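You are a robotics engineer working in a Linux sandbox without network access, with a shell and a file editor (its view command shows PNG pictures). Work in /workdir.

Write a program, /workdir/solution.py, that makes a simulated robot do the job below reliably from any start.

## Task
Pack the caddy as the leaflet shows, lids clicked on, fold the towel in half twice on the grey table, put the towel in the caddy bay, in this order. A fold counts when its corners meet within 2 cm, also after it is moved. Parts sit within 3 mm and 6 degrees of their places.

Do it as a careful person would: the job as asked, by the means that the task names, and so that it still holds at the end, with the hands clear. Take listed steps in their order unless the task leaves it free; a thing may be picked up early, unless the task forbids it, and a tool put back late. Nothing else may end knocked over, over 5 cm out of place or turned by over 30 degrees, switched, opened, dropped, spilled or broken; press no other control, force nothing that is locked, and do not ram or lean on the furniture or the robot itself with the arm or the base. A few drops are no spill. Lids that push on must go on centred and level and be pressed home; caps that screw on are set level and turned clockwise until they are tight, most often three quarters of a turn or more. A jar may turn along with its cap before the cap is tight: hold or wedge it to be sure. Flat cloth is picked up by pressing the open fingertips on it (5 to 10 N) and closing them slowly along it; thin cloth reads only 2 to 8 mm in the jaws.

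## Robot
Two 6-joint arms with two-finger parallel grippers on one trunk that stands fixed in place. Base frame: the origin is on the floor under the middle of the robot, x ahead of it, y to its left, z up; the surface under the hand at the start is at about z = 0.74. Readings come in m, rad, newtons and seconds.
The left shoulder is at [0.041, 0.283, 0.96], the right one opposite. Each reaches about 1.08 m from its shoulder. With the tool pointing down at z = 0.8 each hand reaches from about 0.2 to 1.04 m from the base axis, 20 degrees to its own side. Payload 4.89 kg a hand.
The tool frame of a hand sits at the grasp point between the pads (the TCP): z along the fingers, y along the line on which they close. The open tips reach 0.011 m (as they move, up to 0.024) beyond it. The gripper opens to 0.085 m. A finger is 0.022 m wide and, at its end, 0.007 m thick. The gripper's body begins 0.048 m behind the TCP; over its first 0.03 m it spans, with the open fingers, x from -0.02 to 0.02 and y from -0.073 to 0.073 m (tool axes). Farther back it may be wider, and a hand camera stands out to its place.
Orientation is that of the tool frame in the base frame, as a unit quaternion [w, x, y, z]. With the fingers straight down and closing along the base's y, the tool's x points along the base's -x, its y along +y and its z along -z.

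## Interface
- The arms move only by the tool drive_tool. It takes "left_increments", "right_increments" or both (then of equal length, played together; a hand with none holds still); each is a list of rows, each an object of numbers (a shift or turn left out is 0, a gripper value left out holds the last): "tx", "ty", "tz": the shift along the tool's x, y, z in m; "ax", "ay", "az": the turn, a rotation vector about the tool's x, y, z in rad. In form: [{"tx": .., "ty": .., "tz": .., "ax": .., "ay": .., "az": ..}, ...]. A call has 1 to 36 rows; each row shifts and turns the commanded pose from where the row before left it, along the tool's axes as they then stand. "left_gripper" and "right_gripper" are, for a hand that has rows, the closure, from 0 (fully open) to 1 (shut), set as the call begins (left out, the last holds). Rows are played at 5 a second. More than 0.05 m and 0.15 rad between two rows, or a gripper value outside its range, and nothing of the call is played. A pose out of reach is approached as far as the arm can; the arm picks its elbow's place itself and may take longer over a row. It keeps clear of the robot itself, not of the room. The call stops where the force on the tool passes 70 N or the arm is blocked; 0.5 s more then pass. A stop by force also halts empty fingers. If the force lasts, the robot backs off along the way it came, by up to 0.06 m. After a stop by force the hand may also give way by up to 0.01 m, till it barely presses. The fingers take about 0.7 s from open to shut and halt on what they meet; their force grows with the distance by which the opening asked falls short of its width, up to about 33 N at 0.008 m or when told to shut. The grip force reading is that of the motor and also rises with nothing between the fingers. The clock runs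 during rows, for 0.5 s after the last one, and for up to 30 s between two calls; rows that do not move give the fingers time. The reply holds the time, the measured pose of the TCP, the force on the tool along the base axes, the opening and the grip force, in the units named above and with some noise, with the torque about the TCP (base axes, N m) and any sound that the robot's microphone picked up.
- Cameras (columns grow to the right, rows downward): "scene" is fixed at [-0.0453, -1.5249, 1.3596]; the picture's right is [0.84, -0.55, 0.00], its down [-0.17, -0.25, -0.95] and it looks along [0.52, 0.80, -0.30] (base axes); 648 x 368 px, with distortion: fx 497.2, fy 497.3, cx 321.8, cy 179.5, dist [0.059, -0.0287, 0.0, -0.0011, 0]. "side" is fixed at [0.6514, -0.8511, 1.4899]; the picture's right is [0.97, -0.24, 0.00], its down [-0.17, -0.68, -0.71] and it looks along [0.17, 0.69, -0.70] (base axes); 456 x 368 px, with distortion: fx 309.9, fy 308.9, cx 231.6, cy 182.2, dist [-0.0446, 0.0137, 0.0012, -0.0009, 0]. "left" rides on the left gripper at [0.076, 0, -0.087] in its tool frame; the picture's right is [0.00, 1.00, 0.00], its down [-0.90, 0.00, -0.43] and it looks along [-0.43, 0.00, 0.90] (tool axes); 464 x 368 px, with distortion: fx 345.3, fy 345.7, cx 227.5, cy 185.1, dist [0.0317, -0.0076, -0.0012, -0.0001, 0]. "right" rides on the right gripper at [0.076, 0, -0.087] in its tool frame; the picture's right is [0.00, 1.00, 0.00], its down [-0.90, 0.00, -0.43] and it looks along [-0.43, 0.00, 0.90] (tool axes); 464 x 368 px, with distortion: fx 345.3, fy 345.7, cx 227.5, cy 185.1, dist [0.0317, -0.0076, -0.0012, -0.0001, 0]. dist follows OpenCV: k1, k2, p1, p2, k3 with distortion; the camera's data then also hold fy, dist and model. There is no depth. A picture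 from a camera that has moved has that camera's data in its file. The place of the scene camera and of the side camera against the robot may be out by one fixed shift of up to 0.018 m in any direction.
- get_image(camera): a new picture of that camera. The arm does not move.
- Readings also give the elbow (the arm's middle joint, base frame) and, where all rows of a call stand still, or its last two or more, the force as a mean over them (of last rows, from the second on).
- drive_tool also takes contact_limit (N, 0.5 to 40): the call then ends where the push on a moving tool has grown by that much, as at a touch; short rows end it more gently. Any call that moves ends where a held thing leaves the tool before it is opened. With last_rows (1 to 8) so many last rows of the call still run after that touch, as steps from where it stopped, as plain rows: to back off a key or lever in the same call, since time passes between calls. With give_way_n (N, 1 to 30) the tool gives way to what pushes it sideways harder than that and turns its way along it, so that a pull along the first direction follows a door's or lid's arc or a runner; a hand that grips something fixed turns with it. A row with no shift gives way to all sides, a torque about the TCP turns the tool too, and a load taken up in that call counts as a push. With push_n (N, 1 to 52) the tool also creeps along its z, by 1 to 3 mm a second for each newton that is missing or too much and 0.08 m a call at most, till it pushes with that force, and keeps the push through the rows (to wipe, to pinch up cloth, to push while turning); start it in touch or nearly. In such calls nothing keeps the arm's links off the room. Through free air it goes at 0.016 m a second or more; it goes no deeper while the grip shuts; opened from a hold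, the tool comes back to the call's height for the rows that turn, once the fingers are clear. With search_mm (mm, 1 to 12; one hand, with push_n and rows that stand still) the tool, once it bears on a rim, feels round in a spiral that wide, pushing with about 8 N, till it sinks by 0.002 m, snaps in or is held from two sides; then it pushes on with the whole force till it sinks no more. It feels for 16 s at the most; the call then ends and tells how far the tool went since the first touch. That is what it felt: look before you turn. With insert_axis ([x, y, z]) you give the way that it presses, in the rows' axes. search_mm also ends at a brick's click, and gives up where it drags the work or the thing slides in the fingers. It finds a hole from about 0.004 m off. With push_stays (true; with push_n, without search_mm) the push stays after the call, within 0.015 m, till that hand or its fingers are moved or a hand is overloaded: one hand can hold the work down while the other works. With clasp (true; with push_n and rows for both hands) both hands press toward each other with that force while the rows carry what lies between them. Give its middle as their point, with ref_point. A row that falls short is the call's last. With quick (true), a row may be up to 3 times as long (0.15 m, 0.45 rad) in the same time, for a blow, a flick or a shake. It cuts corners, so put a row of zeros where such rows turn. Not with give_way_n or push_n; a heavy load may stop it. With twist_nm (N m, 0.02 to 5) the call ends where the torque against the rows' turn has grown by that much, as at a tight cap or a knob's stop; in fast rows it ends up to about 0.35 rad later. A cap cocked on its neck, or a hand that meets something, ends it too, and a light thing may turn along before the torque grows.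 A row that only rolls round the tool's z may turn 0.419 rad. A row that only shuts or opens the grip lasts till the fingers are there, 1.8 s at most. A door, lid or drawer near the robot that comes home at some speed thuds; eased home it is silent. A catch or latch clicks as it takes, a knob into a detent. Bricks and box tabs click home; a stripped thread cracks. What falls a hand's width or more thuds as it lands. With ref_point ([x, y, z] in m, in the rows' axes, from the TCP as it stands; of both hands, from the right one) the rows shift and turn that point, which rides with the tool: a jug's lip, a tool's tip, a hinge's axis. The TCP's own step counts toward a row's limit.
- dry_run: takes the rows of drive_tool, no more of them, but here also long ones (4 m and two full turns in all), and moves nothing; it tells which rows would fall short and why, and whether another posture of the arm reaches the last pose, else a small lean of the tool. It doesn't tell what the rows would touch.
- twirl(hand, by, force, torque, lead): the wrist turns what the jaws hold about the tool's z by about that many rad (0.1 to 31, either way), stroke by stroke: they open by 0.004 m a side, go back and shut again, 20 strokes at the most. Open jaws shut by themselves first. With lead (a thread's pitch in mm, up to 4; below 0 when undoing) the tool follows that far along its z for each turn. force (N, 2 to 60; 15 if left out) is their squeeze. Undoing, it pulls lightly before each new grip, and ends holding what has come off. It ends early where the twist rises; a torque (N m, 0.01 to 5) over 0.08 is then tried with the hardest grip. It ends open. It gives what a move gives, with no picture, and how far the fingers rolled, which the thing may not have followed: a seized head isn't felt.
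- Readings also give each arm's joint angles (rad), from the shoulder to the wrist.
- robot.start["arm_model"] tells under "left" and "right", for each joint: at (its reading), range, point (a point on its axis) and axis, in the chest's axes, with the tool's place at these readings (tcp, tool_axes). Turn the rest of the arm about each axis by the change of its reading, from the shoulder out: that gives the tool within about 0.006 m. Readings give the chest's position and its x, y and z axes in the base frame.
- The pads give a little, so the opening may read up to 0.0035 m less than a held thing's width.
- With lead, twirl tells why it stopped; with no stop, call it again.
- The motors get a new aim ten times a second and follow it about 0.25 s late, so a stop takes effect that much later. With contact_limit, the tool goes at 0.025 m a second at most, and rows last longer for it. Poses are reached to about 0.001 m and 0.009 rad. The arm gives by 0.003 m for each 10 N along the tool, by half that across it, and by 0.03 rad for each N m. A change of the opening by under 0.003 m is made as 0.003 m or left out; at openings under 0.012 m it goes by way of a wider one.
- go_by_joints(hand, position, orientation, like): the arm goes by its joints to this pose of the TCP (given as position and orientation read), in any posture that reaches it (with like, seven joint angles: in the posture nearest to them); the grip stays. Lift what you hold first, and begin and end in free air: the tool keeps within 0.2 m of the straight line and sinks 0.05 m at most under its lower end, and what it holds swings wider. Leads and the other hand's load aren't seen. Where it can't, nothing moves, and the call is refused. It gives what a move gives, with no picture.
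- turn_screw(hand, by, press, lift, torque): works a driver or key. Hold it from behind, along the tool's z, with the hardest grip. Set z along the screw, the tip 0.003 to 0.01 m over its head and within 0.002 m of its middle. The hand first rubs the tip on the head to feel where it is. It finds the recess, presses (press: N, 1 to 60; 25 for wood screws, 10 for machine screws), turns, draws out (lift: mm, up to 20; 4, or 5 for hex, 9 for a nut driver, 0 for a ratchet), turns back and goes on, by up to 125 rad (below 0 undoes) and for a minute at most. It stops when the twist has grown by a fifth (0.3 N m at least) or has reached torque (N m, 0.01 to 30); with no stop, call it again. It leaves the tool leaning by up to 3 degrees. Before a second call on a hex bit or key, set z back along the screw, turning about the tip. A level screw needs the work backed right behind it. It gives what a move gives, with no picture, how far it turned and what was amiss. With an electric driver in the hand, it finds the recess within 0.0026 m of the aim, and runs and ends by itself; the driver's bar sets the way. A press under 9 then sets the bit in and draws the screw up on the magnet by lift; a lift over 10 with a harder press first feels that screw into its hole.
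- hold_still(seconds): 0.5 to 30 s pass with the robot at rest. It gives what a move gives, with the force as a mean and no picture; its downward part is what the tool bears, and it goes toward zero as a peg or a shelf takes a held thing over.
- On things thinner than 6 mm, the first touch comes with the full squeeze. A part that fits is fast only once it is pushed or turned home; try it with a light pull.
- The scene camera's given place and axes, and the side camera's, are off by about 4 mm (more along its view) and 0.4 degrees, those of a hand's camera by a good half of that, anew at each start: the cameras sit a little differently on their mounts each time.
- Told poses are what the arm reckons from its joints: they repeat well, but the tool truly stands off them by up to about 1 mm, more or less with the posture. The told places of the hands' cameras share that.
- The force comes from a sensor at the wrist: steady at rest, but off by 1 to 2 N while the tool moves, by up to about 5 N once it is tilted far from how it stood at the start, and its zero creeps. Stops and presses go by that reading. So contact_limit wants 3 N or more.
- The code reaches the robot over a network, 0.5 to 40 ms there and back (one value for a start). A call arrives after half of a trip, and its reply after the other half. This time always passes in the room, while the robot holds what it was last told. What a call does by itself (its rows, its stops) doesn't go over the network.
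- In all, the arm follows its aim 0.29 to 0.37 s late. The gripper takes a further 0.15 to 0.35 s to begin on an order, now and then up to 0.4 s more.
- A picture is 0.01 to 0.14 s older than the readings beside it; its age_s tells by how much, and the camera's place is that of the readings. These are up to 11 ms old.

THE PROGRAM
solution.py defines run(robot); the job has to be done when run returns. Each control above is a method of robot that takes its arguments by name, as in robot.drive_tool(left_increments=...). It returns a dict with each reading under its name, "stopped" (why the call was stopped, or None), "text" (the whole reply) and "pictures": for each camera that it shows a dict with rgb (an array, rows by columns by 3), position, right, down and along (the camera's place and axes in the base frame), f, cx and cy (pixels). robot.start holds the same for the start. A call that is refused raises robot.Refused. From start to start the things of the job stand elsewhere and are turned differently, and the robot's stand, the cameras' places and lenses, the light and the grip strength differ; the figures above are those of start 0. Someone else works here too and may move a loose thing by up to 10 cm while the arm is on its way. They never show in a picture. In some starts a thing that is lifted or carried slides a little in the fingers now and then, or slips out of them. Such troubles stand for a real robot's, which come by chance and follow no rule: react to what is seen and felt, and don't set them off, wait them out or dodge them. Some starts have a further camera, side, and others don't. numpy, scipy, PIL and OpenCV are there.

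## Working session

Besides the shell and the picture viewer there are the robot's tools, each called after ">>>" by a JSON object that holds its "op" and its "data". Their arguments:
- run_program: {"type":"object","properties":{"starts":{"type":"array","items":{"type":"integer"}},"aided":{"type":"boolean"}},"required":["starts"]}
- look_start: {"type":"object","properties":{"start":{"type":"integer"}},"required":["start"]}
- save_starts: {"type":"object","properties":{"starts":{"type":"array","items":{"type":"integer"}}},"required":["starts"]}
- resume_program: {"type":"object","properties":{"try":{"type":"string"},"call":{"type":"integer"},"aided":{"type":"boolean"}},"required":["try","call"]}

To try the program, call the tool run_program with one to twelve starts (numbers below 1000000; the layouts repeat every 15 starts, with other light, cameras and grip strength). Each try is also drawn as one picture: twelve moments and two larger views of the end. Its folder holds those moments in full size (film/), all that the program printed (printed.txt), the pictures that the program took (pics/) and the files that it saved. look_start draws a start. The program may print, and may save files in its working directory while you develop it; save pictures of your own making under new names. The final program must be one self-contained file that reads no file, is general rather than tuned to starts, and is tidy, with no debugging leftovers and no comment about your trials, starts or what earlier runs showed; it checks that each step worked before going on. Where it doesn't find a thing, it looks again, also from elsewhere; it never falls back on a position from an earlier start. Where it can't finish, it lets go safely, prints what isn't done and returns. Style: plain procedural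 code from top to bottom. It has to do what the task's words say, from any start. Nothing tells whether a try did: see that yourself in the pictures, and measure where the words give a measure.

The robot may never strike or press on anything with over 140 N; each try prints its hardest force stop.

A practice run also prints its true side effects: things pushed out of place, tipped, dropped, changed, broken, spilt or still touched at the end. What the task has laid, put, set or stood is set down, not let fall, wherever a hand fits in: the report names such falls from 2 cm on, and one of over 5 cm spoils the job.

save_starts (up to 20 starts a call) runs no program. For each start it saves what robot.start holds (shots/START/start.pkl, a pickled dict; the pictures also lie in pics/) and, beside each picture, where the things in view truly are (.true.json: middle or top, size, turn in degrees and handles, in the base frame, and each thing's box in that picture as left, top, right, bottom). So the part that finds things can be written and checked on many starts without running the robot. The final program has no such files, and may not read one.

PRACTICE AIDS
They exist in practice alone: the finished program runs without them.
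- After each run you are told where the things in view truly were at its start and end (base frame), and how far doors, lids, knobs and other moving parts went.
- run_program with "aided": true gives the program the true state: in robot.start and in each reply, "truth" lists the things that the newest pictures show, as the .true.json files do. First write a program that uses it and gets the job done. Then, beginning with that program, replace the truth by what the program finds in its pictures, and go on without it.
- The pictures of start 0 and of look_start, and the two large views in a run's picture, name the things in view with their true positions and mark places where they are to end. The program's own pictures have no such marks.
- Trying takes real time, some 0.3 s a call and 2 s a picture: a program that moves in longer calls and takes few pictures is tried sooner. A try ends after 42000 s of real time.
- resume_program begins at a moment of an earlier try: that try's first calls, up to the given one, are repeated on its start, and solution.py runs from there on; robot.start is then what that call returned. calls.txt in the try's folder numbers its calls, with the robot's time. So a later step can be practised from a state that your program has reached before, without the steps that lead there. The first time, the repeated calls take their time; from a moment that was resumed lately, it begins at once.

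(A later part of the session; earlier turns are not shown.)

```bash
cd /workdir && grep -n "def " src/c_vision.py && sed -n '/^def towel_mask/,$p' src/c_vision.py | head -220; sed -n '/^def find_towel/,$p' src/c_vision.py | head -200
```

```text
3:def make_view(picture, hand, pose, opening):
32:def look(hand):
37:def camera(view):
43:def project(view, points):
49:def on_level(view, pixels, z):
57:def sample(image, pixels):
64:def plan_grid(middle, half_x, half_y, cell):
70:def plan_view(view, image, grid, z):
74:def painted(view, colour, faint=False):
82:def tint(view, colour):
88:def blobs(mask, least):
95:def disc_mean(image, radius):
103:def loop(corners, spacing):
109:def box_part(x0, x1, y0, y1, heights, spacing):
113:def round_shape(profile):
119:def caddy_shape():
125:def bottle_shape(foot):
132:def lid_shape(foot):
136:def display_shape(foot):
140:def divider_shape(foot):
147:def outline(view, shape, place):
167:def find_edges(view, colour, pixels, normals, search):
192:def fit(views, shape, colour, place, searches=(12, 5, 2.5), free="xyh"):
205:    def misses(trial, marks):
233:def table_grid(cell):
237:def compartment(colour, aside=(0.0, 0.0)):
243:def ground(point):
250:def under_leaflet(points, margin=0.0):
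256:def caddy_only(view):
262:def past(view, solids):
270:def past_bottles(view):
281:def find_step(view, place, half_x, half_y):
289:def find_table_edge(view):
294:def find_leaflet(view):
301:def find_caddy(view):
319:def round_part(kind, foot):
323:def find_round(views, kind, colour):
354:def find_watch(view, foot=TABLE):
381:def find_rack(view):
393:def find_dividers(view, rack):
419:def towel_plan(view, cell, z=TABLE + 0.005):
428:def find_towel(view, cell):
435:def towel_outline(view, z=TABLE + 0.005):
450:def towel_corners(points, seen, span=40):
472:def square_corner(points, seen, way, reach=0.066):
481:def missing_tip(points, seen, way):
488:def ledge(view, z, corner, along, inward):
502:def read_leaflet(view):
def find_towel(view, cell):
    """Points all over the towel."""
    grid, cloth, _ = towel_plan(view, cell)
    patches = blobs(cloth, 0.008 / cell ** 2)
    return grid[patches[0][:, 1], patches[0][:, 0]] if patches else None


def towel_outline(view, z=TABLE + 0.005):
    """The towel's outline, anticlockwise in steps of a millimetre, and which of its points are truly seen."""
    grid, cloth, clear = towel_plan(view, 0.001, z)
    contours = cv2.findContours(cloth, cv2.RETR_EXTERNAL, cv2.CHAIN_APPROX_NONE)[0]
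    contour = max(contours, key=cv2.contourArea, default=None)
    if contour is None or cv2.contourArea(contour) < 600:
        raise Trouble("can't see the towel")
    columns, rows = contour[:, 0].T
    points = uniform_filter1d(grid[rows, columns], 3, axis=0, mode="wrap")
    seen = cv2.erode(clear.astype(np.uint8), np.ones((7, 7), np.uint8))[rows, columns] > 0
    gone = np.concatenate([[0.0], np.cumsum(length(np.diff(points, axis=0)))])
    index = np.searchsorted(gone, np.arange(0.0, gone[-1], 0.001))
    return points[index], seen[index]


def towel_corners(points, seen, span=40):
    """The outward corners of an outline: the tip, the two edges' ways from it, its angle and its crookedness."""
    before, after = np.roll(points, span // 2, 0) - points, np.roll(points, -(span // 2), 0) - points
    angles = (bearing(before.T) - bearing(after.T)) % (2 * np.pi)
    corners = []
    for k in np.flatnonzero((angles < 135 * DEGREE) & (angles <= minimum_filter1d(angles, span, mode="wrap"))):
        sides = [np.take(np.arange(len(points)), k + way * np.arange(6, span), mode="wrap") for way in (1, -1)]
        sides = [points[side[seen[side]]] for side in sides]
        if not seen[k] or min(map(len, sides)) < 12:
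            continue
        lines = [np.linalg.svd(side - side.mean(0), full_matrices=False) for side in sides]
        ways = np.array([axes[0] * np.sign(axes[0] @ (side.mean(0) - points[k]))
                         for side, (_, _, axes) in zip(sides, lines)])
        normals = np.array([axes[1] for _, _, axes in lines])
        tip = np.linalg.lstsq(normals, [normal @ side.mean(0) for normal, side in zip(normals, sides)], rcond=None)[0]
        corners.append({"tip": tip if length(tip - points[k]) < 0.006 else points[k], "ways": ways,
                        "angle": np.arccos(np.clip(ways[0] @ ways[1], -1, 1)), "index": k,
                        "crooked": max(spread[1] for _, spread, _ in lines) / np.sqrt(span)
                        + length(tip - points[k]) / 5})
    return corners


def square_corner(points, seen, way, reach=0.066):
    """Where two edges of an outline meet, toward a diagonal way; the tip itself may curl and isn't used."""
    offsets = np.abs(points - points[np.argmax(points @ way)])
    edges = [seen & (offsets[:, k] < 0.45 * reach) & (np.abs(offsets[:, 1 - k] / reach - 0.7) < 0.3) for k in (0, 1)]
    if not all(edge.any() for edge in edges):
        raise Trouble("a corner of the towel isn't square")
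    return np.array([np.median(points[edge, k]) for k, edge in enumerate(edges)])


def missing_tip(points, seen, way):
    """How much is missing of an outline's corner, toward a diagonal way, because its tip is turned in."""
    corner = square_corner(points, seen, way)
    note("ear", way, ((corner - points[length(points - corner) < 0.06]) @ unit(np.array(way))).min())
    return ((corner - points[length(points - corner) < 0.06]) @ unit(np.array(way))).min()


def ledge(view, z, corner, along, inward):
    """How far lower layers of the folded towel stand out under the top one, along an edge from its outline's corner."""
    light, cloth = np.log(cv2.GaussianBlur(view["grey"], (0, 0), 0.7) + 8), painted(view, "pink")
    depths, runs = np.arange(0.0, 0.04, 0.0005), np.arange(0.0, 0.038, 0.001)[:, None, None]
    widest = 0.0
    for slant in np.arange(-0.2, 0.21, 0.025):
        points = corner + (0.022 + runs) * along + (depths[:, None] + slant * runs) * inward
        profile, inside = (plan_view(view, image, points, z) for image in (light, cloth))
        lines = (np.abs(np.median(2 * profile[:, 3:-3] - profile[:, :-6] - profile[:, 6:], axis=0))
                 * inside[:, :-6].min(0))
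        widest = max(widest, (depths[3:-3][lines > 0.04] - 0.0045).max(initial=0.0))
    return widest


def read_leaflet(view):
    """The colours of the four round bottle tops in the leaflet's plan, from the robot's left."""
    blue = painted(view, "blue") | (view["grey"] < 0.45 * np.percentile(view["grey"], 90))
    spots = []
    for colour in COLOURS:
        hue, tolerance = PAINT[colour][:2]
        h, s, _ = cv2.split(view["hsv"])
        for patch in blobs((np.abs(wrapped(h - hue, 360)) < tolerance + 2) & (s > 0.45) & (view["clear"] > 0), 50):
            middle, radius = cv2.minEnclosingCircle(patch.astype(np.float32))
            ring = np.array(middle) + (1.2 * radius + 1) * heading(np.arange(24) * np.pi / 12).T
            if len(patch) > 0.55 * np.pi * radius ** 2 and sample(blue, ring).mean() > 0.5:
                spots.append((colour, np.array(middle), radius))
    for _, middle, radius in spots:
        row = [(on_level(view, pixel, TABLE)[1], colour) for colour, pixel, _ in spots
               if length(pixel - middle) < 9.5 * radius and abs(pixel[1] - middle[1]) < 1.5 * radius]
        if sorted(colour for _, colour in row) == sorted(COLOURS):
            return [colour for _, colour in sorted(row, reverse=True)]
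    return None
```

```bash
cd /workdir && cat runs/048_start170/printed.txt | head -30; echo ----; cat runs/048_start176/printed.txt | head; ls runs/048_start170/film; tail -5 runs/048_start170/calls.txt | cut -c1-200; cat src/d3_steps.py
```

```text
Trying again: the towel's corners don't meet
----
00_0s.png
01_39s.png
02_92s.png
03_135s.png
04_191s.png
05_266s.png
06_426s.png
07_588s.png
08_727s.png
09_852s.png
10_1054s.png
11_1223s.png
665 1214.4 s drive_tool
666 1218.0 s drive_tool
667 1220.6 s drive_tool
668 1222.6 s drive_tool
669 1222.7 s get_image
# ---------------------------------------------------------------- packing

def insert_divider(y):
    """Fill the slot at this y of the caddy's row."""
    state["racked"] = racked_dividers()
    if len(state["racked"] + state["filled"]) < 3 and DIVIDER not in state["fallen"]:
        state["rack"] = search_for("rack", find_rack)
        state["racked"] = racked_dividers()
    while True:
        stray = len(state["racked"] + state["filled"]) < 3 and recover_divider()
        if stray or pick_divider(state["racked"].pop(0)):
            break
    if stray:
        carry(holding_divider(slot(y), 0.088))
    move("right", holding_divider(slot(y), 0.088), holding_divider(slot(y), 0.072), step=0.025, rest=1)
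    track_caddy(look("right"))
    if (lower_divider(slot(y), ROW_TOP) > 0.0015 or stray) and not press_divider(slot(y)):
        state["fallen"][DIVIDER] = slot(y)
        raise Trouble("the divider doesn't go home")
    state["filled"].append(y)


def stow_next(things):
    """Stow one of the things: one that has fallen, or else one that is easy to grasp and near the table's edge."""
    things = [thing for thing in things if thing not in state["stowed"]]
    fallen = [thing for thing in things if thing in state["fallen"]]
    seen = [] if fallen or not things else locate(things)
    if things and not seen:
        seen = (fallen or things)[:1]
        stand_up(seen[0])
    if seen:
        kind, colour = min(seen, key=lambda thing: plan_grasp(thing)[0] + 60 * state["loose"][thing][0])
        if kind == "bottle":
            stow_bottle(colour)
        elif kind == "lid":
            click_lid(colour)
        else:
            stow_watch()


def let_go():
    """Put whatever a hand holds down in a safe place."""
    held = state["held"]
    try:
        if held and "groove" in held:
            move("right", at_height(pose_of("right"), holding_divider(held["groove"], 0.088)[2]),
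                 within_reach("right", holding_divider(held["groove"], 0.088), 0.004), step=0.025)
            lower_divider(held["groove"], RACK_TOP)
        elif held and held["thing"] in state["stowed"]:
            release()
        elif held:
            put_down()
    except Trouble:
        if state["held"]:
            feel(held["hand"], at_height(pose_of(held["hand"]), TABLE + 0.02), 4.0)
            release()
            state["fallen"][held["thing"]] = tips_of(held["hand"])


def attempt(step, *arguments, tries=7):
    for _ in range(tries):
        try:
            return step(*arguments)
        except Trouble as trouble:
            print("Trying again:", trouble)
            let_go()
            travel("left", overview_pose("left"))
            refind_caddy()
    raise Trouble("gave up after several tries")


def take_stock():
    """Find the caddy and the rack, and read the order of the bottles off the leaflet."""
    move_hands({hand: [at_height(pose_of(hand), 1.1), overview_pose(hand)] for hand in HANDS},
               openings=dict.fromkeys(HANDS, FULL_OPENING))
    state["caddy"] = search_for("caddy", find_caddy)
    attempt(calibrate)
    behind = pose_at((*placed(state["caddy"], (0.12, 0.02)), 1.05), 0.0, 15 * DEGREE)
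    state["rack"] = search_for("rack", find_rack, [behind])
    reading_pose = pose_at((*placed(state["rack"], (-0.08, -0.06)), 1.03), 0.0, 30 * DEGREE)
    state["order"] = search_for("plan on the leaflet", read_leaflet,
                                [reading_pose, shifted(reading_pose, (0.04, -0.06, 0.0))])
    state["leaflet"] = search_for("leaflet", find_leaflet, [reading_pose, behind])


def pack_dividers():
    for y in (-PITCH, 0.0, PITCH):
        attempt(insert_divider, y)
    state["racked"] = []


def pack_bottles():
    for _ in BOTTLES:
        attempt(stow_next, BOTTLES)


def pack_lids():
    for _ in LIDS:
        attempt(stow_next, LIDS)
    attempt(centre_bottles)


def pack_watch():
    attempt(stow_next, [WATCH])
```

View /workdir/runs/048_start171/film.png

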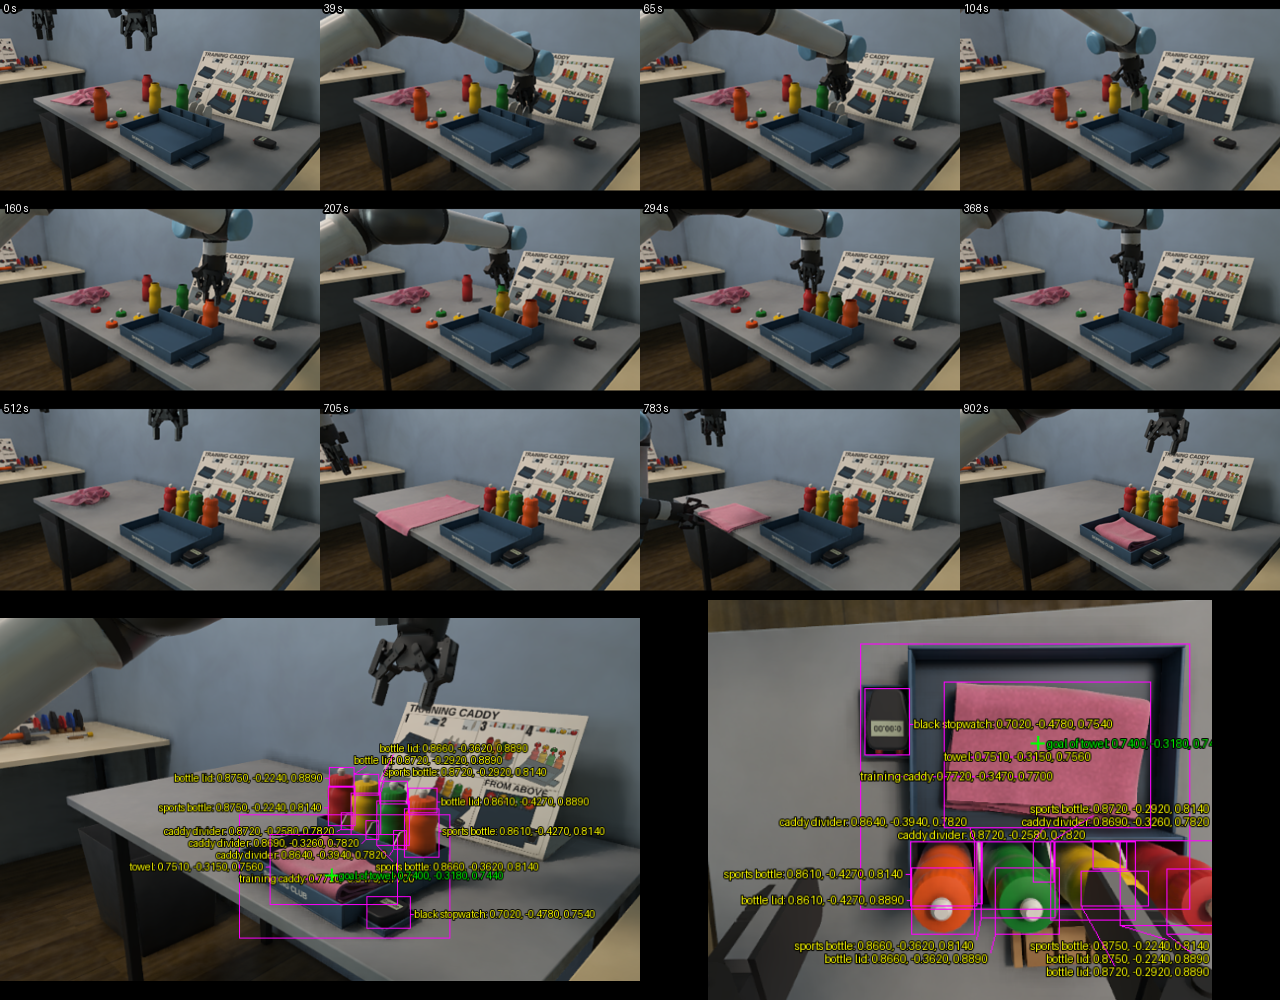

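```bash
cd /workdir && grep -n "def " src/d_pack.py && sed -n '/^def stow_watch/,/^def [a-z_]*(/p' src/d_pack.py && sed -n '/^def find_watch/,/^def find_rack/p' src/c_vision.py && sed -n '/^def display_shape/,/^def divider_shape/p' src/c_vision.py; sed -n 1,75p src/a_head.py
```

```text
3:def slot(y):
8:def filled_slots():
12:def obstacles(without=None):
34:def beside(blocks, points):
41:def off_table(points):
46:def hand_balls(opening):
59:def clearance(blocks, hand, pose, opening):
69:def least_heights(poses, margin):
80:def grips(hand, width):
85:def carry(goal):
90:    def poses_at(points):
120:def travel(hand, goal, height=0.96, **options):
127:def overview_pose(hand):
133:def lookouts():
141:def view_from(pose):
146:def search_for(name, finder, first=()):
155:def above_caddy(yaw=0.0):
160:def calibrate():
176:def track_caddy(view):
189:def refind_caddy():
193:def locate(things):
214:def holding_divider(place, above=0.0):
220:def racked_dividers():
226:def pick_divider(place):
245:def wedged(unloaded):
256:def lower_divider(seat, rim):
283:def press_divider(seat):
299:def in_tool(pose, lie):
304:def tilt_in(grip):
309:def grasp_for(thing, place, yaw, tilt):
328:def plan_grasp(thing):
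353:def sight(view, thing):
365:def take_hold(hand, thing, lie, grasp, opening, width):
384:def upright_lie(thing, place):
388:def close_on(hand, thing, place, yaw, tilt, opening=None):
395:def make_way(hand):
402:def pick(thing):
420:def release(opening=None):
427:def lowering(thing, grip, opening):
445:def free_places(thing, lie, flat):
465:def put_down():
489:def fetch(thing):
500:def bottle_offset(view, colour):
510:def shift_bottle(colour, off, aim, yaw, tilt, opening=None):
522:def stow_bottle(colour):
527:    def standing(above=0.0):
547:def centre_bottles():
568:def press_lid(mouth):
585:def click_lid(colour):
589:    def on_bottle(above=0.0):
611:def stow_watch():
615:    def pocket(aside=0.0):
618:    def lying(above=0.0, aside=0.0):
def stow_watch():
    fetch(WATCH)
    turn = state["held"]["turn"]

    def pocket(aside=0.0):
        return np.array([*placed(state["caddy"], np.add(POCKET, (0.0, aside))), state["caddy"][2]])

    def lying(above=0.0, aside=0.0):
        return raised(grasp_for(WATCH, pocket(aside), pocket()[2] + turn, 0.0)[0], above)

    carry(lying(0.05, -0.006))
    meant, foot = pocket(-0.006), CADDY_FLOOR + pose_of("right")[2] - lying()[2]
    place, _, share = fit([look("right")], display_shape(foot), "light", meant, (12, 6, 2.5))
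    note("watch in hand", place - meant, share)
    off = np.array([*(meant - place)[:2], 0.0, 0.0, 0.0, meant[2] - place[2]]) * (share > 0.6)
    if not feel("right", lying(0.016, -0.006) + off, 4.0):
        for aside in (0.0, -0.0015, 0.0015):
            move("right", lying(0.016, aside) + off, rest=1)
            settle("right", lying(0.016, aside) + off)
            feel("right", lying(-0.006, aside) + off, 4.0, 0.003)
            note("watch short", aside, pose_of("right")[2] - lying()[2], reading("right", "force"))
            if pose_of("right")[2] < lying(0.004)[2]:
                break
    if pose_of("right")[2] > lying(0.006)[2]:
        move("right", lying(0.05, -0.006), step=0.02)
        raise Trouble("the stopwatch doesn't go into its pocket")
    release()
    move("right", lying(0.06), rest=1)
    state["loose"][WATCH] = pocket()
    place = sight(look("right"), WATCH)
    track_caddy(view_from(above_caddy()))
    note("watch off", None if place is None else place - pocket())
    if place is None or length((place - pocket())[:2]) > 0.0025 or abs(wrapped(place[2] - pocket()[2])) > 5 * DEGREE:
        state["fallen"][WATCH] = pocket()
        raise Trouble("the stopwatch doesn't lie right in its pocket")
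    state["stowed"].add(WATCH)


def find_watch(view, foot=TABLE):
    """The stopwatch's place, heading toward its buttons: a light display off the middle of a black case."""
    view, grid = past_bottles(view), table_grid(0.0015)
    grey, clear = (plan_view(view, image, grid, foot + WATCH_HEIGHT) for image in (view["grey"], view["clear"]))
    red = plan_view(view, tint(view, "red") * painted(view, "red"), grid, foot + WATCH_HEIGHT / 2)
    dark = cv2.morphologyEx(grey, cv2.MORPH_OPEN, cv2.getStructuringElement(cv2.MORPH_ELLIPSE, (15, 15)))
    found = []
    for patch in blobs((grey > 1.7 * dark + 12) & (clear > 0.99) & ~under_leaflet(grid), 130):
        middle, sides, angle = cv2.minAreaRect(grid[patch[:, 1], patch[:, 0]].astype(np.float32))
        if (not (0.028 < max(sides) < 0.042 and 0.011 < min(sides) < 0.024)
                or clear[length(grid - middle) < 0.035].mean() < 0.9):
            continue
        angle = angle * DEGREE + (np.pi / 2 if sides[0] > sides[1] else 0.0)
        signs = []
        for way in (angle, angle + np.pi):
            ahead, aside = np.moveaxis(relative((*middle, way), grid), -1, 0)
            buttons = np.hypot(ahead - 0.024, np.abs(aside) - 0.0105) < 0.005
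            beyond_case = (np.abs(ahead - 0.034) < 0.004) & (np.abs(aside) < 0.01)
            signs.append(red[buttons].max(initial=0) + grey[beyond_case].sum() / 70)
        angle += np.pi * np.argmax(signs)
        place, _, share = fit([view], display_shape(foot), "light",
                              (*(middle - DISPLAY_X * heading(angle)), wrapped(angle)), (4, 2.5))
        if share > 0.7:
            found.append((max(signs) - min(signs), place))
    return max(found, key=lambda item: item[0])[1] if found else None


def find_rack(view):
def display_shape(foot):
    return [box_part(DISPLAY_X - 0.0083, DISPLAY_X + 0.0083, -0.0174, 0.0174, [foot + WATCH_HEIGHT], 0.001)]


def divider_shape(foot):
"""Pack the training caddy, fold the towel in half twice and lay it in the caddy's bay.

Lengths are in metres and angles in radians.
A place is (x, y, heading) on the table.
A pose of a hand is (x, y, z, lean x, lean y, yaw): the tool points down, is turned by the yaw
and is then swung by the lean, a level vector that points where the fingertips swing to.
A lie is a 4 x 4 matrix that takes a thing's own frame, about its middle and with z up, to the base frame.
"""
from contextlib import suppress
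from itertools import product

import cv2
import numpy as np
from scipy.ndimage import maximum_filter1d, minimum_filter1d, uniform_filter1d
from scipy.optimize import least_squares
from scipy.sparse import coo_matrix
from scipy.sparse.csgraph import dijkstra
from scipy.spatial import ConvexHull, cKDTree
from scipy.spatial.transform import Rotation

TABLE = 0.74
HANDS = ("left", "right")
SIDE = {"left": 1, "right": -1}
DEGREE = np.pi / 180

# The arms and grippers.
PAN_AXIS = {"left": np.array([0.06, 0.42, 0.96]), "right": np.array([0.06, -0.42, 0.96])}
INWARD = {"left": -0.134, "right": 0.134}
ARM, WRIST, TOOL = 0.817, 0.1, 0.242
FULL_OPENING = 0.085
POINTING_DOWN = np.diag([-1.0, 1.0, -1.0])
UPSIDE_DOWN = np.diag([1.0, -1.0, -1.0, 1.0])

# The caddy, from the middle of its bay: x toward the bottle row, y to the left.
CADDY_FLOOR = TABLE + 0.004
ROW_X, ROW_TOP, PITCH = 0.1286, TABLE + 0.06, 0.068
POCKET = (-0.0253, -0.1635)
BAY_TOP = TABLE + 0.04
RACK_TOP = TABLE + 0.022

# The parts.
DIVIDER_HEIGHT, DIVIDER_GRIP = 0.076, 0.024
BOTTLE_HEIGHT, BOTTLE_WIDTH, NECK = 0.14, 0.056, 0.041
LID_WIDTH, LID_HEIGHT, SPOUT_TOP = 0.047, 0.017, 0.034
LID_SEAT = CADDY_FLOOR + BOTTLE_HEIGHT - 0.012
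WATCH_LENGTH, WATCH_WIDTH, WATCH_HEIGHT, DISPLAY_X = 0.064, 0.049, 0.02, 0.0103
COLOURS = ("red", "yellow", "green", "orange")
TOWEL_LENGTH, TOWEL_WIDTH, LAYER = 0.414, 0.274, 0.005
DIAGONAL = np.hypot(TOWEL_LENGTH, TOWEL_WIDTH)
WATCH, DIVIDER = ("stopwatch", "black"), ("divider", "grey")
BOTTLES, LIDS = ([(kind, colour) for colour in COLOURS] for kind in ("bottle", "lid"))

# The grip on the towel's faces where its hem overhangs the table.
LEVEL = 68 * DEGREE
ROLLS = {"left": -np.pi / 2, "right": np.pi / 2}
OVERHANG, HEM_DEPTH, HEM_INSET, AJAR = 0.019, 0.026, 0.034, 0.028
BITE = 0.038

# The room that the parts take: half sides, rounding and height.
SIZES = {"bottle": (0.0, 0.0, 0.028, BOTTLE_HEIGHT), "lid": (0.0, 0.0, 0.024, SPOUT_TOP),
         "stopwatch": (0.014, 0.006, 0.018, WATCH_HEIGHT)}
MIDDLE = {"bottle": BOTTLE_HEIGHT / 2, "lid": LID_HEIGHT / 2, "stopwatch": WATCH_HEIGHT / 2}

# Hue (degrees), its tolerance, and the least and most saturation.
PAINT = {"red": (358, 8, 0.58, 1.0), "orange": (16, 9, 0.62, 1.0), "yellow": (45, 13, 0.6, 1.0),
         "green": (128, 30, 0.4, 1.0), "blue": (210, 22, 0.27, 1.0), "pink": (343, 20, 0.2, 0.8),
         "brown": (31, 12, 0.35, 0.8)}

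state = {}


class Trouble(Exception):
    """A step did not go as meant."""
```

```bash
cd /workdir && sed -n 300,648p src/d_pack.py
```

```text
    """A lie as seen from the tool frame of a pose: the grip."""
    return np.linalg.inv(lie_of(tool_axes(pose), pose[:3])) @ lie


def tilt_in(grip):
    """The tilt of a hand with this grip when the thing is upright."""
    return np.arctan2(-grip[0, 2], -grip[2, 2])


def grasp_for(thing, place, yaw, tilt):
    """The pose that grasps a thing, the opening to come with and the width to be found."""
    point = place[:2]
    if thing[0] == "bottle" and ("lid", thing[1]) in state["stowed"]:
        opening, width = 0.071, BOTTLE_WIDTH
        ahead, z = 0.0, 0.101
    elif thing[0] == "bottle":
        opening, width = 0.06, NECK
        ahead, z = 0.009 * np.sin(tilt), 0.127 + 0.009 * np.sin(tilt) ** 2
    elif thing[0] == "lid":
        opening, width = 0.066, LID_WIDTH
        ahead, z = 0.012 * np.sin(tilt), 0.003 + 0.011 * abs(np.sin(tilt))
    else:
        across = abs(wrapped(yaw - place[2], np.pi)) < np.pi / 4
        opening, width = (0.066, WATCH_WIDTH) if across else (0.078, WATCH_LENGTH)
        ahead, z = 0.0, 0.003 + 0.011 * abs(np.sin(tilt)) if across or tilt else 0.0145
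    return tips_at((*(point + ahead * heading(yaw)), ground(place) + z), yaw, tilt, width), opening, width


def plan_grasp(thing):
    """The cost, hand, yaw and tilt of the best grasp on a thing, and whether it can go into the caddy so."""
    place, blocks, plans = state["loose"][thing], obstacles(thing), []
    for hand in HANDS:
        outward = outward_yaw(hand, place)
        if thing == WATCH:
            ways = [(wrapped(place[2] + k * np.pi / 2), tilt) for k in range(4) for tilt in range(-48, 49, 8)]
        else:
            ways = [(outward + turn * DEGREE, tilt) for turn in range(-90, 91, 15)
                    for tilt in (0, 8, 16, 24, 32, 40, 44, 48, 52, 56, 60)]
            ways += [(outward + turn * DEGREE, -tilt) for turn in (-155, 155) for tilt in range(24, 61, 4)]
        for yaw, tilt in ways:
            pose, opening, width = grasp_for(thing, place, yaw, tilt * DEGREE)
            spare = min(spare_reach(hand, pose), spare_reach(hand, backed(pose, 0.045)))
            if spare < 0.005 or abs(yaw) > 170 * DEGREE:
                continue
            room = min(clearance(blocks, hand, backed(pose, back), opening) for back in (0.0, 0.025, 0.05))
            direct = hand == "right" and (0 <= tilt <= 40 if thing[0] == "bottle"
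                                          else tilt == 0 and width != WATCH_WIDTH)
            cost = (abs(tilt) + 10 * abs(yaw - outward) + 100 * (not direct) + 2000 * max(0.0, 0.016 - spare)
                    + 3000 * max(0.0, 0.015 - room) + 40000 * max(0.0, 0.004 - room))
            plans.append((cost, hand, yaw, tilt * DEGREE, direct))
    return min(plans, default=(np.inf, None, 0.0, 0.0, False))


def sight(view, thing):
    """A thing's place from close by, or None if it isn't about where it was."""
    place = state["loose"][thing]
    if thing == WATCH:
        fitted, _, share = fit([view], display_shape(ground(place)), "light", place, (12, 6, 2.5))
        found = find_watch(view, ground(place))
        return found if share < 0.7 or found is not None and length((found - fitted)[:2]) < 0.03 else fitted
    fitted, _, share = fit([view], round_part(thing[0], ground(place)), thing[1], place, (24, 10, 4, 2.5),
                           "xy" if view["hand"] == "right" else "xyz")
    return fitted if share > 0.22 else find_round([view], *thing)


def take_hold(hand, thing, lie, grasp, opening, width):
    """Come up to a thing from close by and grip it."""
    move(hand, backed(grasp, 0.035), opening=opening)
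    if feel(hand, grasp, 5.0, 0.005) and length((pose_of(hand) - grasp)[:3]) > 0.003:
        move(hand, backed(grasp, 0.045))
        raise Trouble(f"the fingers met something at the {name_of(thing)}")
    settle(hand, grasp)
    set_jaws(hand, width - 0.008)
    if not grips(hand, width):
        set_jaws(hand, opening)
        move(hand, backed(grasp, 0.045))
        raise Trouble(f"missed the {name_of(thing)}")
    grip = in_tool(grasp, lie)
    corners = lying_points(grip, corners_of(thing[0]))
    load = np.vstack([corners, (corners + grip[:3, 3]) / 2])[::1 + (len(corners) > 20)]
    state["held"] = {"hand": hand, "thing": thing, "width": width, "opening": opening, "grip": grip,
                     "tilt": tilt_in(grip), "load": np.c_[load, np.full(len(load), 0.003)]}


def upright_lie(thing, place):
    return lie_of(Rotation.from_euler("z", place[2]).as_matrix(), (*place[:2], ground(place) + MIDDLE[thing[0]]))


def close_on(hand, thing, place, yaw, tilt, opening=None):
    """Grip a thing that stands at a place."""
    grasp, usual, width = grasp_for(thing, place, yaw, tilt)
    take_hold(hand, thing, upright_lie(thing, place), grasp, opening or usual, width)
    state["held"]["turn"] = wrapped(yaw - place[2])


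def make_way(hand):
    """Take the other hand out of this one's way."""
    other = HANDS[hand == "left"]
    if length((pose_of(other) - overview_pose(other))[:3]) > 0.01:
        travel(other, overview_pose(other))


def pick(thing):
    """Grasp a thing; True if it can go into the caddy in that grip."""
    for _ in range(4):
        _, hand, yaw, tilt, direct = plan_grasp(thing)
        if hand is None:
            raise Trouble(f"the {name_of(thing)} is out of reach")
        make_way(hand)
        travel(hand, backed(grasp_for(thing, state["loose"][thing], yaw, tilt)[0], 0.045), opening=0.08, rest=1)
        place = sight(look(hand), thing)
        if place is None:
            raise Trouble(f"the {name_of(thing)} isn't where it was seen")
        change, state["loose"][thing] = place - state["loose"][thing], place
        if length(change[:2]) < 0.012 and abs(wrapped(change[2])) < 0.15:
            close_on(hand, thing, place, yaw + wrapped(change[2]), tilt)
            return direct
    raise Trouble(f"the {name_of(thing)} doesn't stay in place")


def release(opening=None):
    held, state["held"] = state["held"], None
    set_jaws(held["hand"], opening or held["opening"])
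    state["loose"].pop(held["thing"], None)
    state["fallen"].pop(held["thing"], None)


def lowering(thing, grip, opening):
    """The pose that sets a gripped thing on the table at the origin, as nearly upright as the hand can lean there.

    A divider is laid flat. Also gives the angle by which the thing is still off.
    """
    up = POINTING_DOWN @ (grip[:3, 1] * np.copysign(1, -grip[2, 1]) if thing == DIVIDER else grip[:3, 2])
    needed = np.arctan2(length(up[:2]), up[2])
    balls, corners = hand_balls(opening), lying_points(grip, corners_of(thing[0]))
    for lean in np.arange(min(needed, 70 * DEGREE), -1e-6, -4 * DEGREE):
        pose = np.array([0.0, 0.0, 0.0, *(lean * unit(up[:2])), 0.0])
        axes = tool_axes(pose)
        lows = balls[:, :3] @ axes[2] - balls[:, 3]
        lowest = min((corners @ axes[2]).min(), lows[-8:].min())
        if lows[:-8].min() > lowest + 0.002:
            break
    return shifted(pose, (*(-axes[:2] @ grip[:3, 3]), TABLE - lowest)), needed - lean


def free_places(thing, lie, flat):
    """Places to set down a thing that has this lie at heading zero, those with the most room first.

    A flat divider goes to the table's edge with its top standing out, where it can be taken by its faces.
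    """
    hand = state["held"]["hand"]
    here, turns = pose_of(hand), np.array([0, 30, -30, 60, -60, 90, -90, 120, -120]) * DEGREE
    spots = plan_grid((0.78, state["rack"][1] + 0.15), 0.1, 0.45, 0.01).reshape(-1, 2)
    if thing == DIVIDER and flat:
        spots = np.array([(state["edge"] + 0.008, y) for y in np.arange(-0.02, 0.2, 0.01)])
        yaw = np.clip(wrapped(np.pi - bearing(lie[:, 2]) - 0.5) + 0.5, -170 * DEGREE, 170 * DEGREE)
    room = np.minimum(beside(obstacles(thing), spots).min(1), 0.085)
    cost = 0.05 * (length(spots - state["caddy"][:2]) + np.abs(length(spots - here[:2]) - 0.08)) - room
    for spot in spots[np.argsort(cost)[:400]]:
        outward = outward_yaw(hand, spot)
        usual = [here[5] + outward - outward_yaw(hand, here), *(outward + turns)]
        for turned in [yaw] if thing == DIVIDER and flat else usual:
            yield np.array([*spot, np.clip(turned, -170 * DEGREE, 170 * DEGREE)])


def put_down():
    """Set what a hand holds on a free spot where the right hand can take it again."""
    hand, thing, grip, opening = (state["held"][key] for key in ("hand", "thing", "grip", "opening"))
    blocks, (low, off) = obstacles(thing), lowering(thing, grip, opening)
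    lie = lie_of(tool_axes(low), low[:3]) @ grip
    blocks[:, 6] += 0.014
    for place in free_places(thing, lie, off < 0.1):
        pose = np.array([*placed(place, low[:3]), *placed((0.0, 0.0, place[2]), low[3:5]), place[2]])
        pose = raised(pose, ground(place) - TABLE)
        if (spare_reach("right", pose_at((*place[:2], lie[2, 3] + 0.1))) > 0.025
                and min(spare_reach(hand, raised(pose, up)) for up in (0.0, 0.1)) > 0.01
                and min(clearance(blocks, hand, backed(pose, back), opening) for back in (0.0, 0.05)) > 0.001):
            break
    else:
        raise Trouble("no free spot on the table")
    carry(raised(pose, 0.012))
    feel(hand, raised(pose, -0.015), 4.0)
    doubtful = thing in state["fallen"]
    release()
    turn = wrapped(place[2] + bearing(lie[:, 0])) * (thing == WATCH)
    state["fallen" if doubtful else "loose"][thing] = np.array([*place[:2], turn])
    move(hand, backed(pose_of(hand), 0.05), step=0.02)


def fetch(thing):
    """End with the thing in the right hand, in a grip that suits the caddy."""
    for _ in range(3):
        if pick(thing):
            return
        put_down()
    raise Trouble(f"no good grip on the {name_of(thing)}")


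# ---------------------------------------------------------------- bottles, lids and stopwatch

def bottle_offset(view, colour):
    """How far a bottle stands from the middle of its compartment."""
    shape = bottle_shape(CADDY_FLOOR)[-4:]
    if ("lid", colour) in state["stowed"]:
        shape = bottle_shape(CADDY_FLOOR)[7:-2] + lid_shape(LID_SEAT)
    place, _, share = fit([view], shape, colour, compartment(colour), (14, 5, 2.5), "xy")
    note("bottle off", colour, relative(compartment(colour), place), share)
    return relative(compartment(colour), place) * (share > 0.25)


def shift_bottle(colour, off, aim, yaw, tilt, opening=None):
    """Move a bottle that stands off the middle of its compartment to where it is aimed."""
    thing = ("bottle", colour)
    close_on("right", thing, compartment(colour, off), yaw, tilt, opening)
    goal = grasp_for(thing, compartment(colour, aim), yaw, tilt)[0]
    move("right", raised(pose_of("right"), 0.0025), raised(goal, 0.0025), rest=1)
    settle("right", raised(goal, 0.0025))
    feel("right", raised(goal, -0.004), 4.0, 0.002)
    release()
    move("right", backed(goal, 0.045), rest=1)


def stow_bottle(colour):
    thing = ("bottle", colour)
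    fetch(thing)
    tilt = state["held"]["tilt"]

    def standing(above=0.0):
        return raised(grasp_for(thing, compartment(colour), state["caddy"][2], tilt)[0], above)

    carry(standing(0.088))
    track_caddy(look("right"))
    move("right", standing(0.086))
    feel("right", standing(-0.008), 4.0, 0.005)
    note("bottle short", pose_of("right")[2] - standing()[2], reading("right", "force"))
    if pose_of("right")[2] > standing(0.015)[2]:
        move("right", standing(0.088), step=0.02)
        raise Trouble("the bottle doesn't go into its compartment")
    release(0.054)
    state["stowed"].add(thing)
    move("right", backed(standing(), 0.045), rest=1)
    off = state["mouth"][colour] = bottle_offset(look("right"), colour)
    if length(off) > 0.0022:
        shift_bottle(colour, off, -0.3 * off, state["caddy"][2], tilt, 0.056)
        state["mouth"][colour] = bottle_offset(look("right"), colour)


def centre_bottles():
    """Measure the closed bottles against the caddy, and move those that have strayed to the middle.

    They are held by their bodies, since a bottle that is held by its lid can lean in the fingers.
    """
    for allowed in (0.0018, 0.002, 0.0022, 0.0025, 0.003):
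        view = view_from(above_caddy())
        track_caddy(view)
        offsets = {colour: bottle_offset(view, colour) for colour in COLOURS}
        strayed = [colour for colour in COLOURS if length(offsets[colour]) > allowed]
        if not strayed:
            return
        for colour in strayed:
            yaw = state["caddy"][2] - np.pi / 2
            above = raised(grasp_for(("bottle", colour), compartment(colour), yaw, 0.0)[0], 0.096)
            move("right", above)
            shift_bottle(colour, offsets[colour], np.zeros(2), yaw, 0.0)
            move("right", above)
    print("Not done: setting every bottle in the middle of its compartment")


def press_lid(mouth):
    """Press a lid home with a fingertip on either side of its spout."""
    top = tips_at((*mouth[:2], LID_SEAT + LID_HEIGHT), mouth[2], 0.0, 0.024)
    move("right", raised(top, 0.01))
    set_jaws("right", 0.024)
    feel("right", raised(top, -0.006), 5.0, 0.002)
    note("lid top", pose_of("right")[2] - top[2], reading("right", "force"))
    for push in (25, 40, 52, 52):
        if "snap" not in state["heard"]:
            wait(["right"], 8, push_n=push)
            note("lid press", push, pose_of("right")[2] - top[2], reading("right", "force"))
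    home = "snap" in state["heard"] or pose_of("right")[2] < top[2] + 0.0008
    follow({"right": [raised(top, 0.03)]}, openings={"right": 0.03})
    move("right", raised(top, 0.035))
    return home


def click_lid(colour):
    thing = ("lid", colour)
    fetch(thing)

    def on_bottle(above=0.0):
        mouth = compartment(colour, state["mouth"][colour])
        return raised(grasp_for(thing, mouth, mouth[2], 0.0)[0], BOTTLE_HEIGHT + above)

    carry(on_bottle(0.02))
    track_caddy(look("right"))
    move("right", on_bottle(0.008), rest=1)
    settle("right", on_bottle(0.008))
    state["heard"] = ""
    feel("right", on_bottle(-0.018), 6.0, 0.002)
    note("lid touch", pose_of("right")[2] - on_bottle()[2], reading("right", "force"))
    wait(["right"], 6, push_n=16)
    note("lid push", pose_of("right")[2] - on_bottle()[2], reading("right", "force"))
    if not on_bottle(-0.022)[2] < pose_of("right")[2] < on_bottle(-0.005)[2]:
        move("right", on_bottle(0.02), step=0.01)
        raise Trouble("the lid doesn't go onto its bottle")
    release(0.054)
    state["stowed"].add(thing)
    if "snap" not in state["heard"] and not press_lid(compartment(colour, state["mouth"][colour])):
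        print("Not done: no click from the", name_of(thing))


def stow_watch():
    fetch(WATCH)
    turn = state["held"]["turn"]

    def pocket(aside=0.0):
        return np.array([*placed(state["caddy"], np.add(POCKET, (0.0, aside))), state["caddy"][2]])

    def lying(above=0.0, aside=0.0):
        return raised(grasp_for(WATCH, pocket(aside), pocket()[2] + turn, 0.0)[0], above)

    carry(lying(0.05, -0.006))
    meant, foot = pocket(-0.006), CADDY_FLOOR + pose_of("right")[2] - lying()[2]
    place, _, share = fit([look("right")], display_shape(foot), "light", meant, (12, 6, 2.5))
    note("watch in hand", place - meant, share)
    off = np.array([*(meant - place)[:2], 0.0, 0.0, 0.0, meant[2] - place[2]]) * (share > 0.6)
    if not feel("right", lying(0.016, -0.006) + off, 4.0):
        for aside in (0.0, -0.0015, 0.0015):
            move("right", lying(0.016, aside) + off, rest=1)
            settle("right", lying(0.016, aside) + off)
            feel("right", lying(-0.006, aside) + off, 4.0, 0.003)
            note("watch short", aside, pose_of("right")[2] - lying()[2], reading("right", "force"))
            if pose_of("right")[2] < lying(0.004)[2]:
                break
    if pose_of("right")[2] > lying(0.006)[2]:
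        move("right", lying(0.05, -0.006), step=0.02)
        raise Trouble("the stopwatch doesn't go into its pocket")
    release()
    move("right", lying(0.06), rest=1)
    state["loose"][WATCH] = pocket()
    place = sight(look("right"), WATCH)
    track_caddy(view_from(above_caddy()))
    note("watch off", None if place is None else place - pocket())
    if place is None or length((place - pocket())[:2]) > 0.0025 or abs(wrapped(place[2] - pocket()[2])) > 5 * DEGREE:
        state["fallen"][WATCH] = pocket()
        raise Trouble("the stopwatch doesn't lie right in its pocket")
    state["stowed"].add(WATCH)
```

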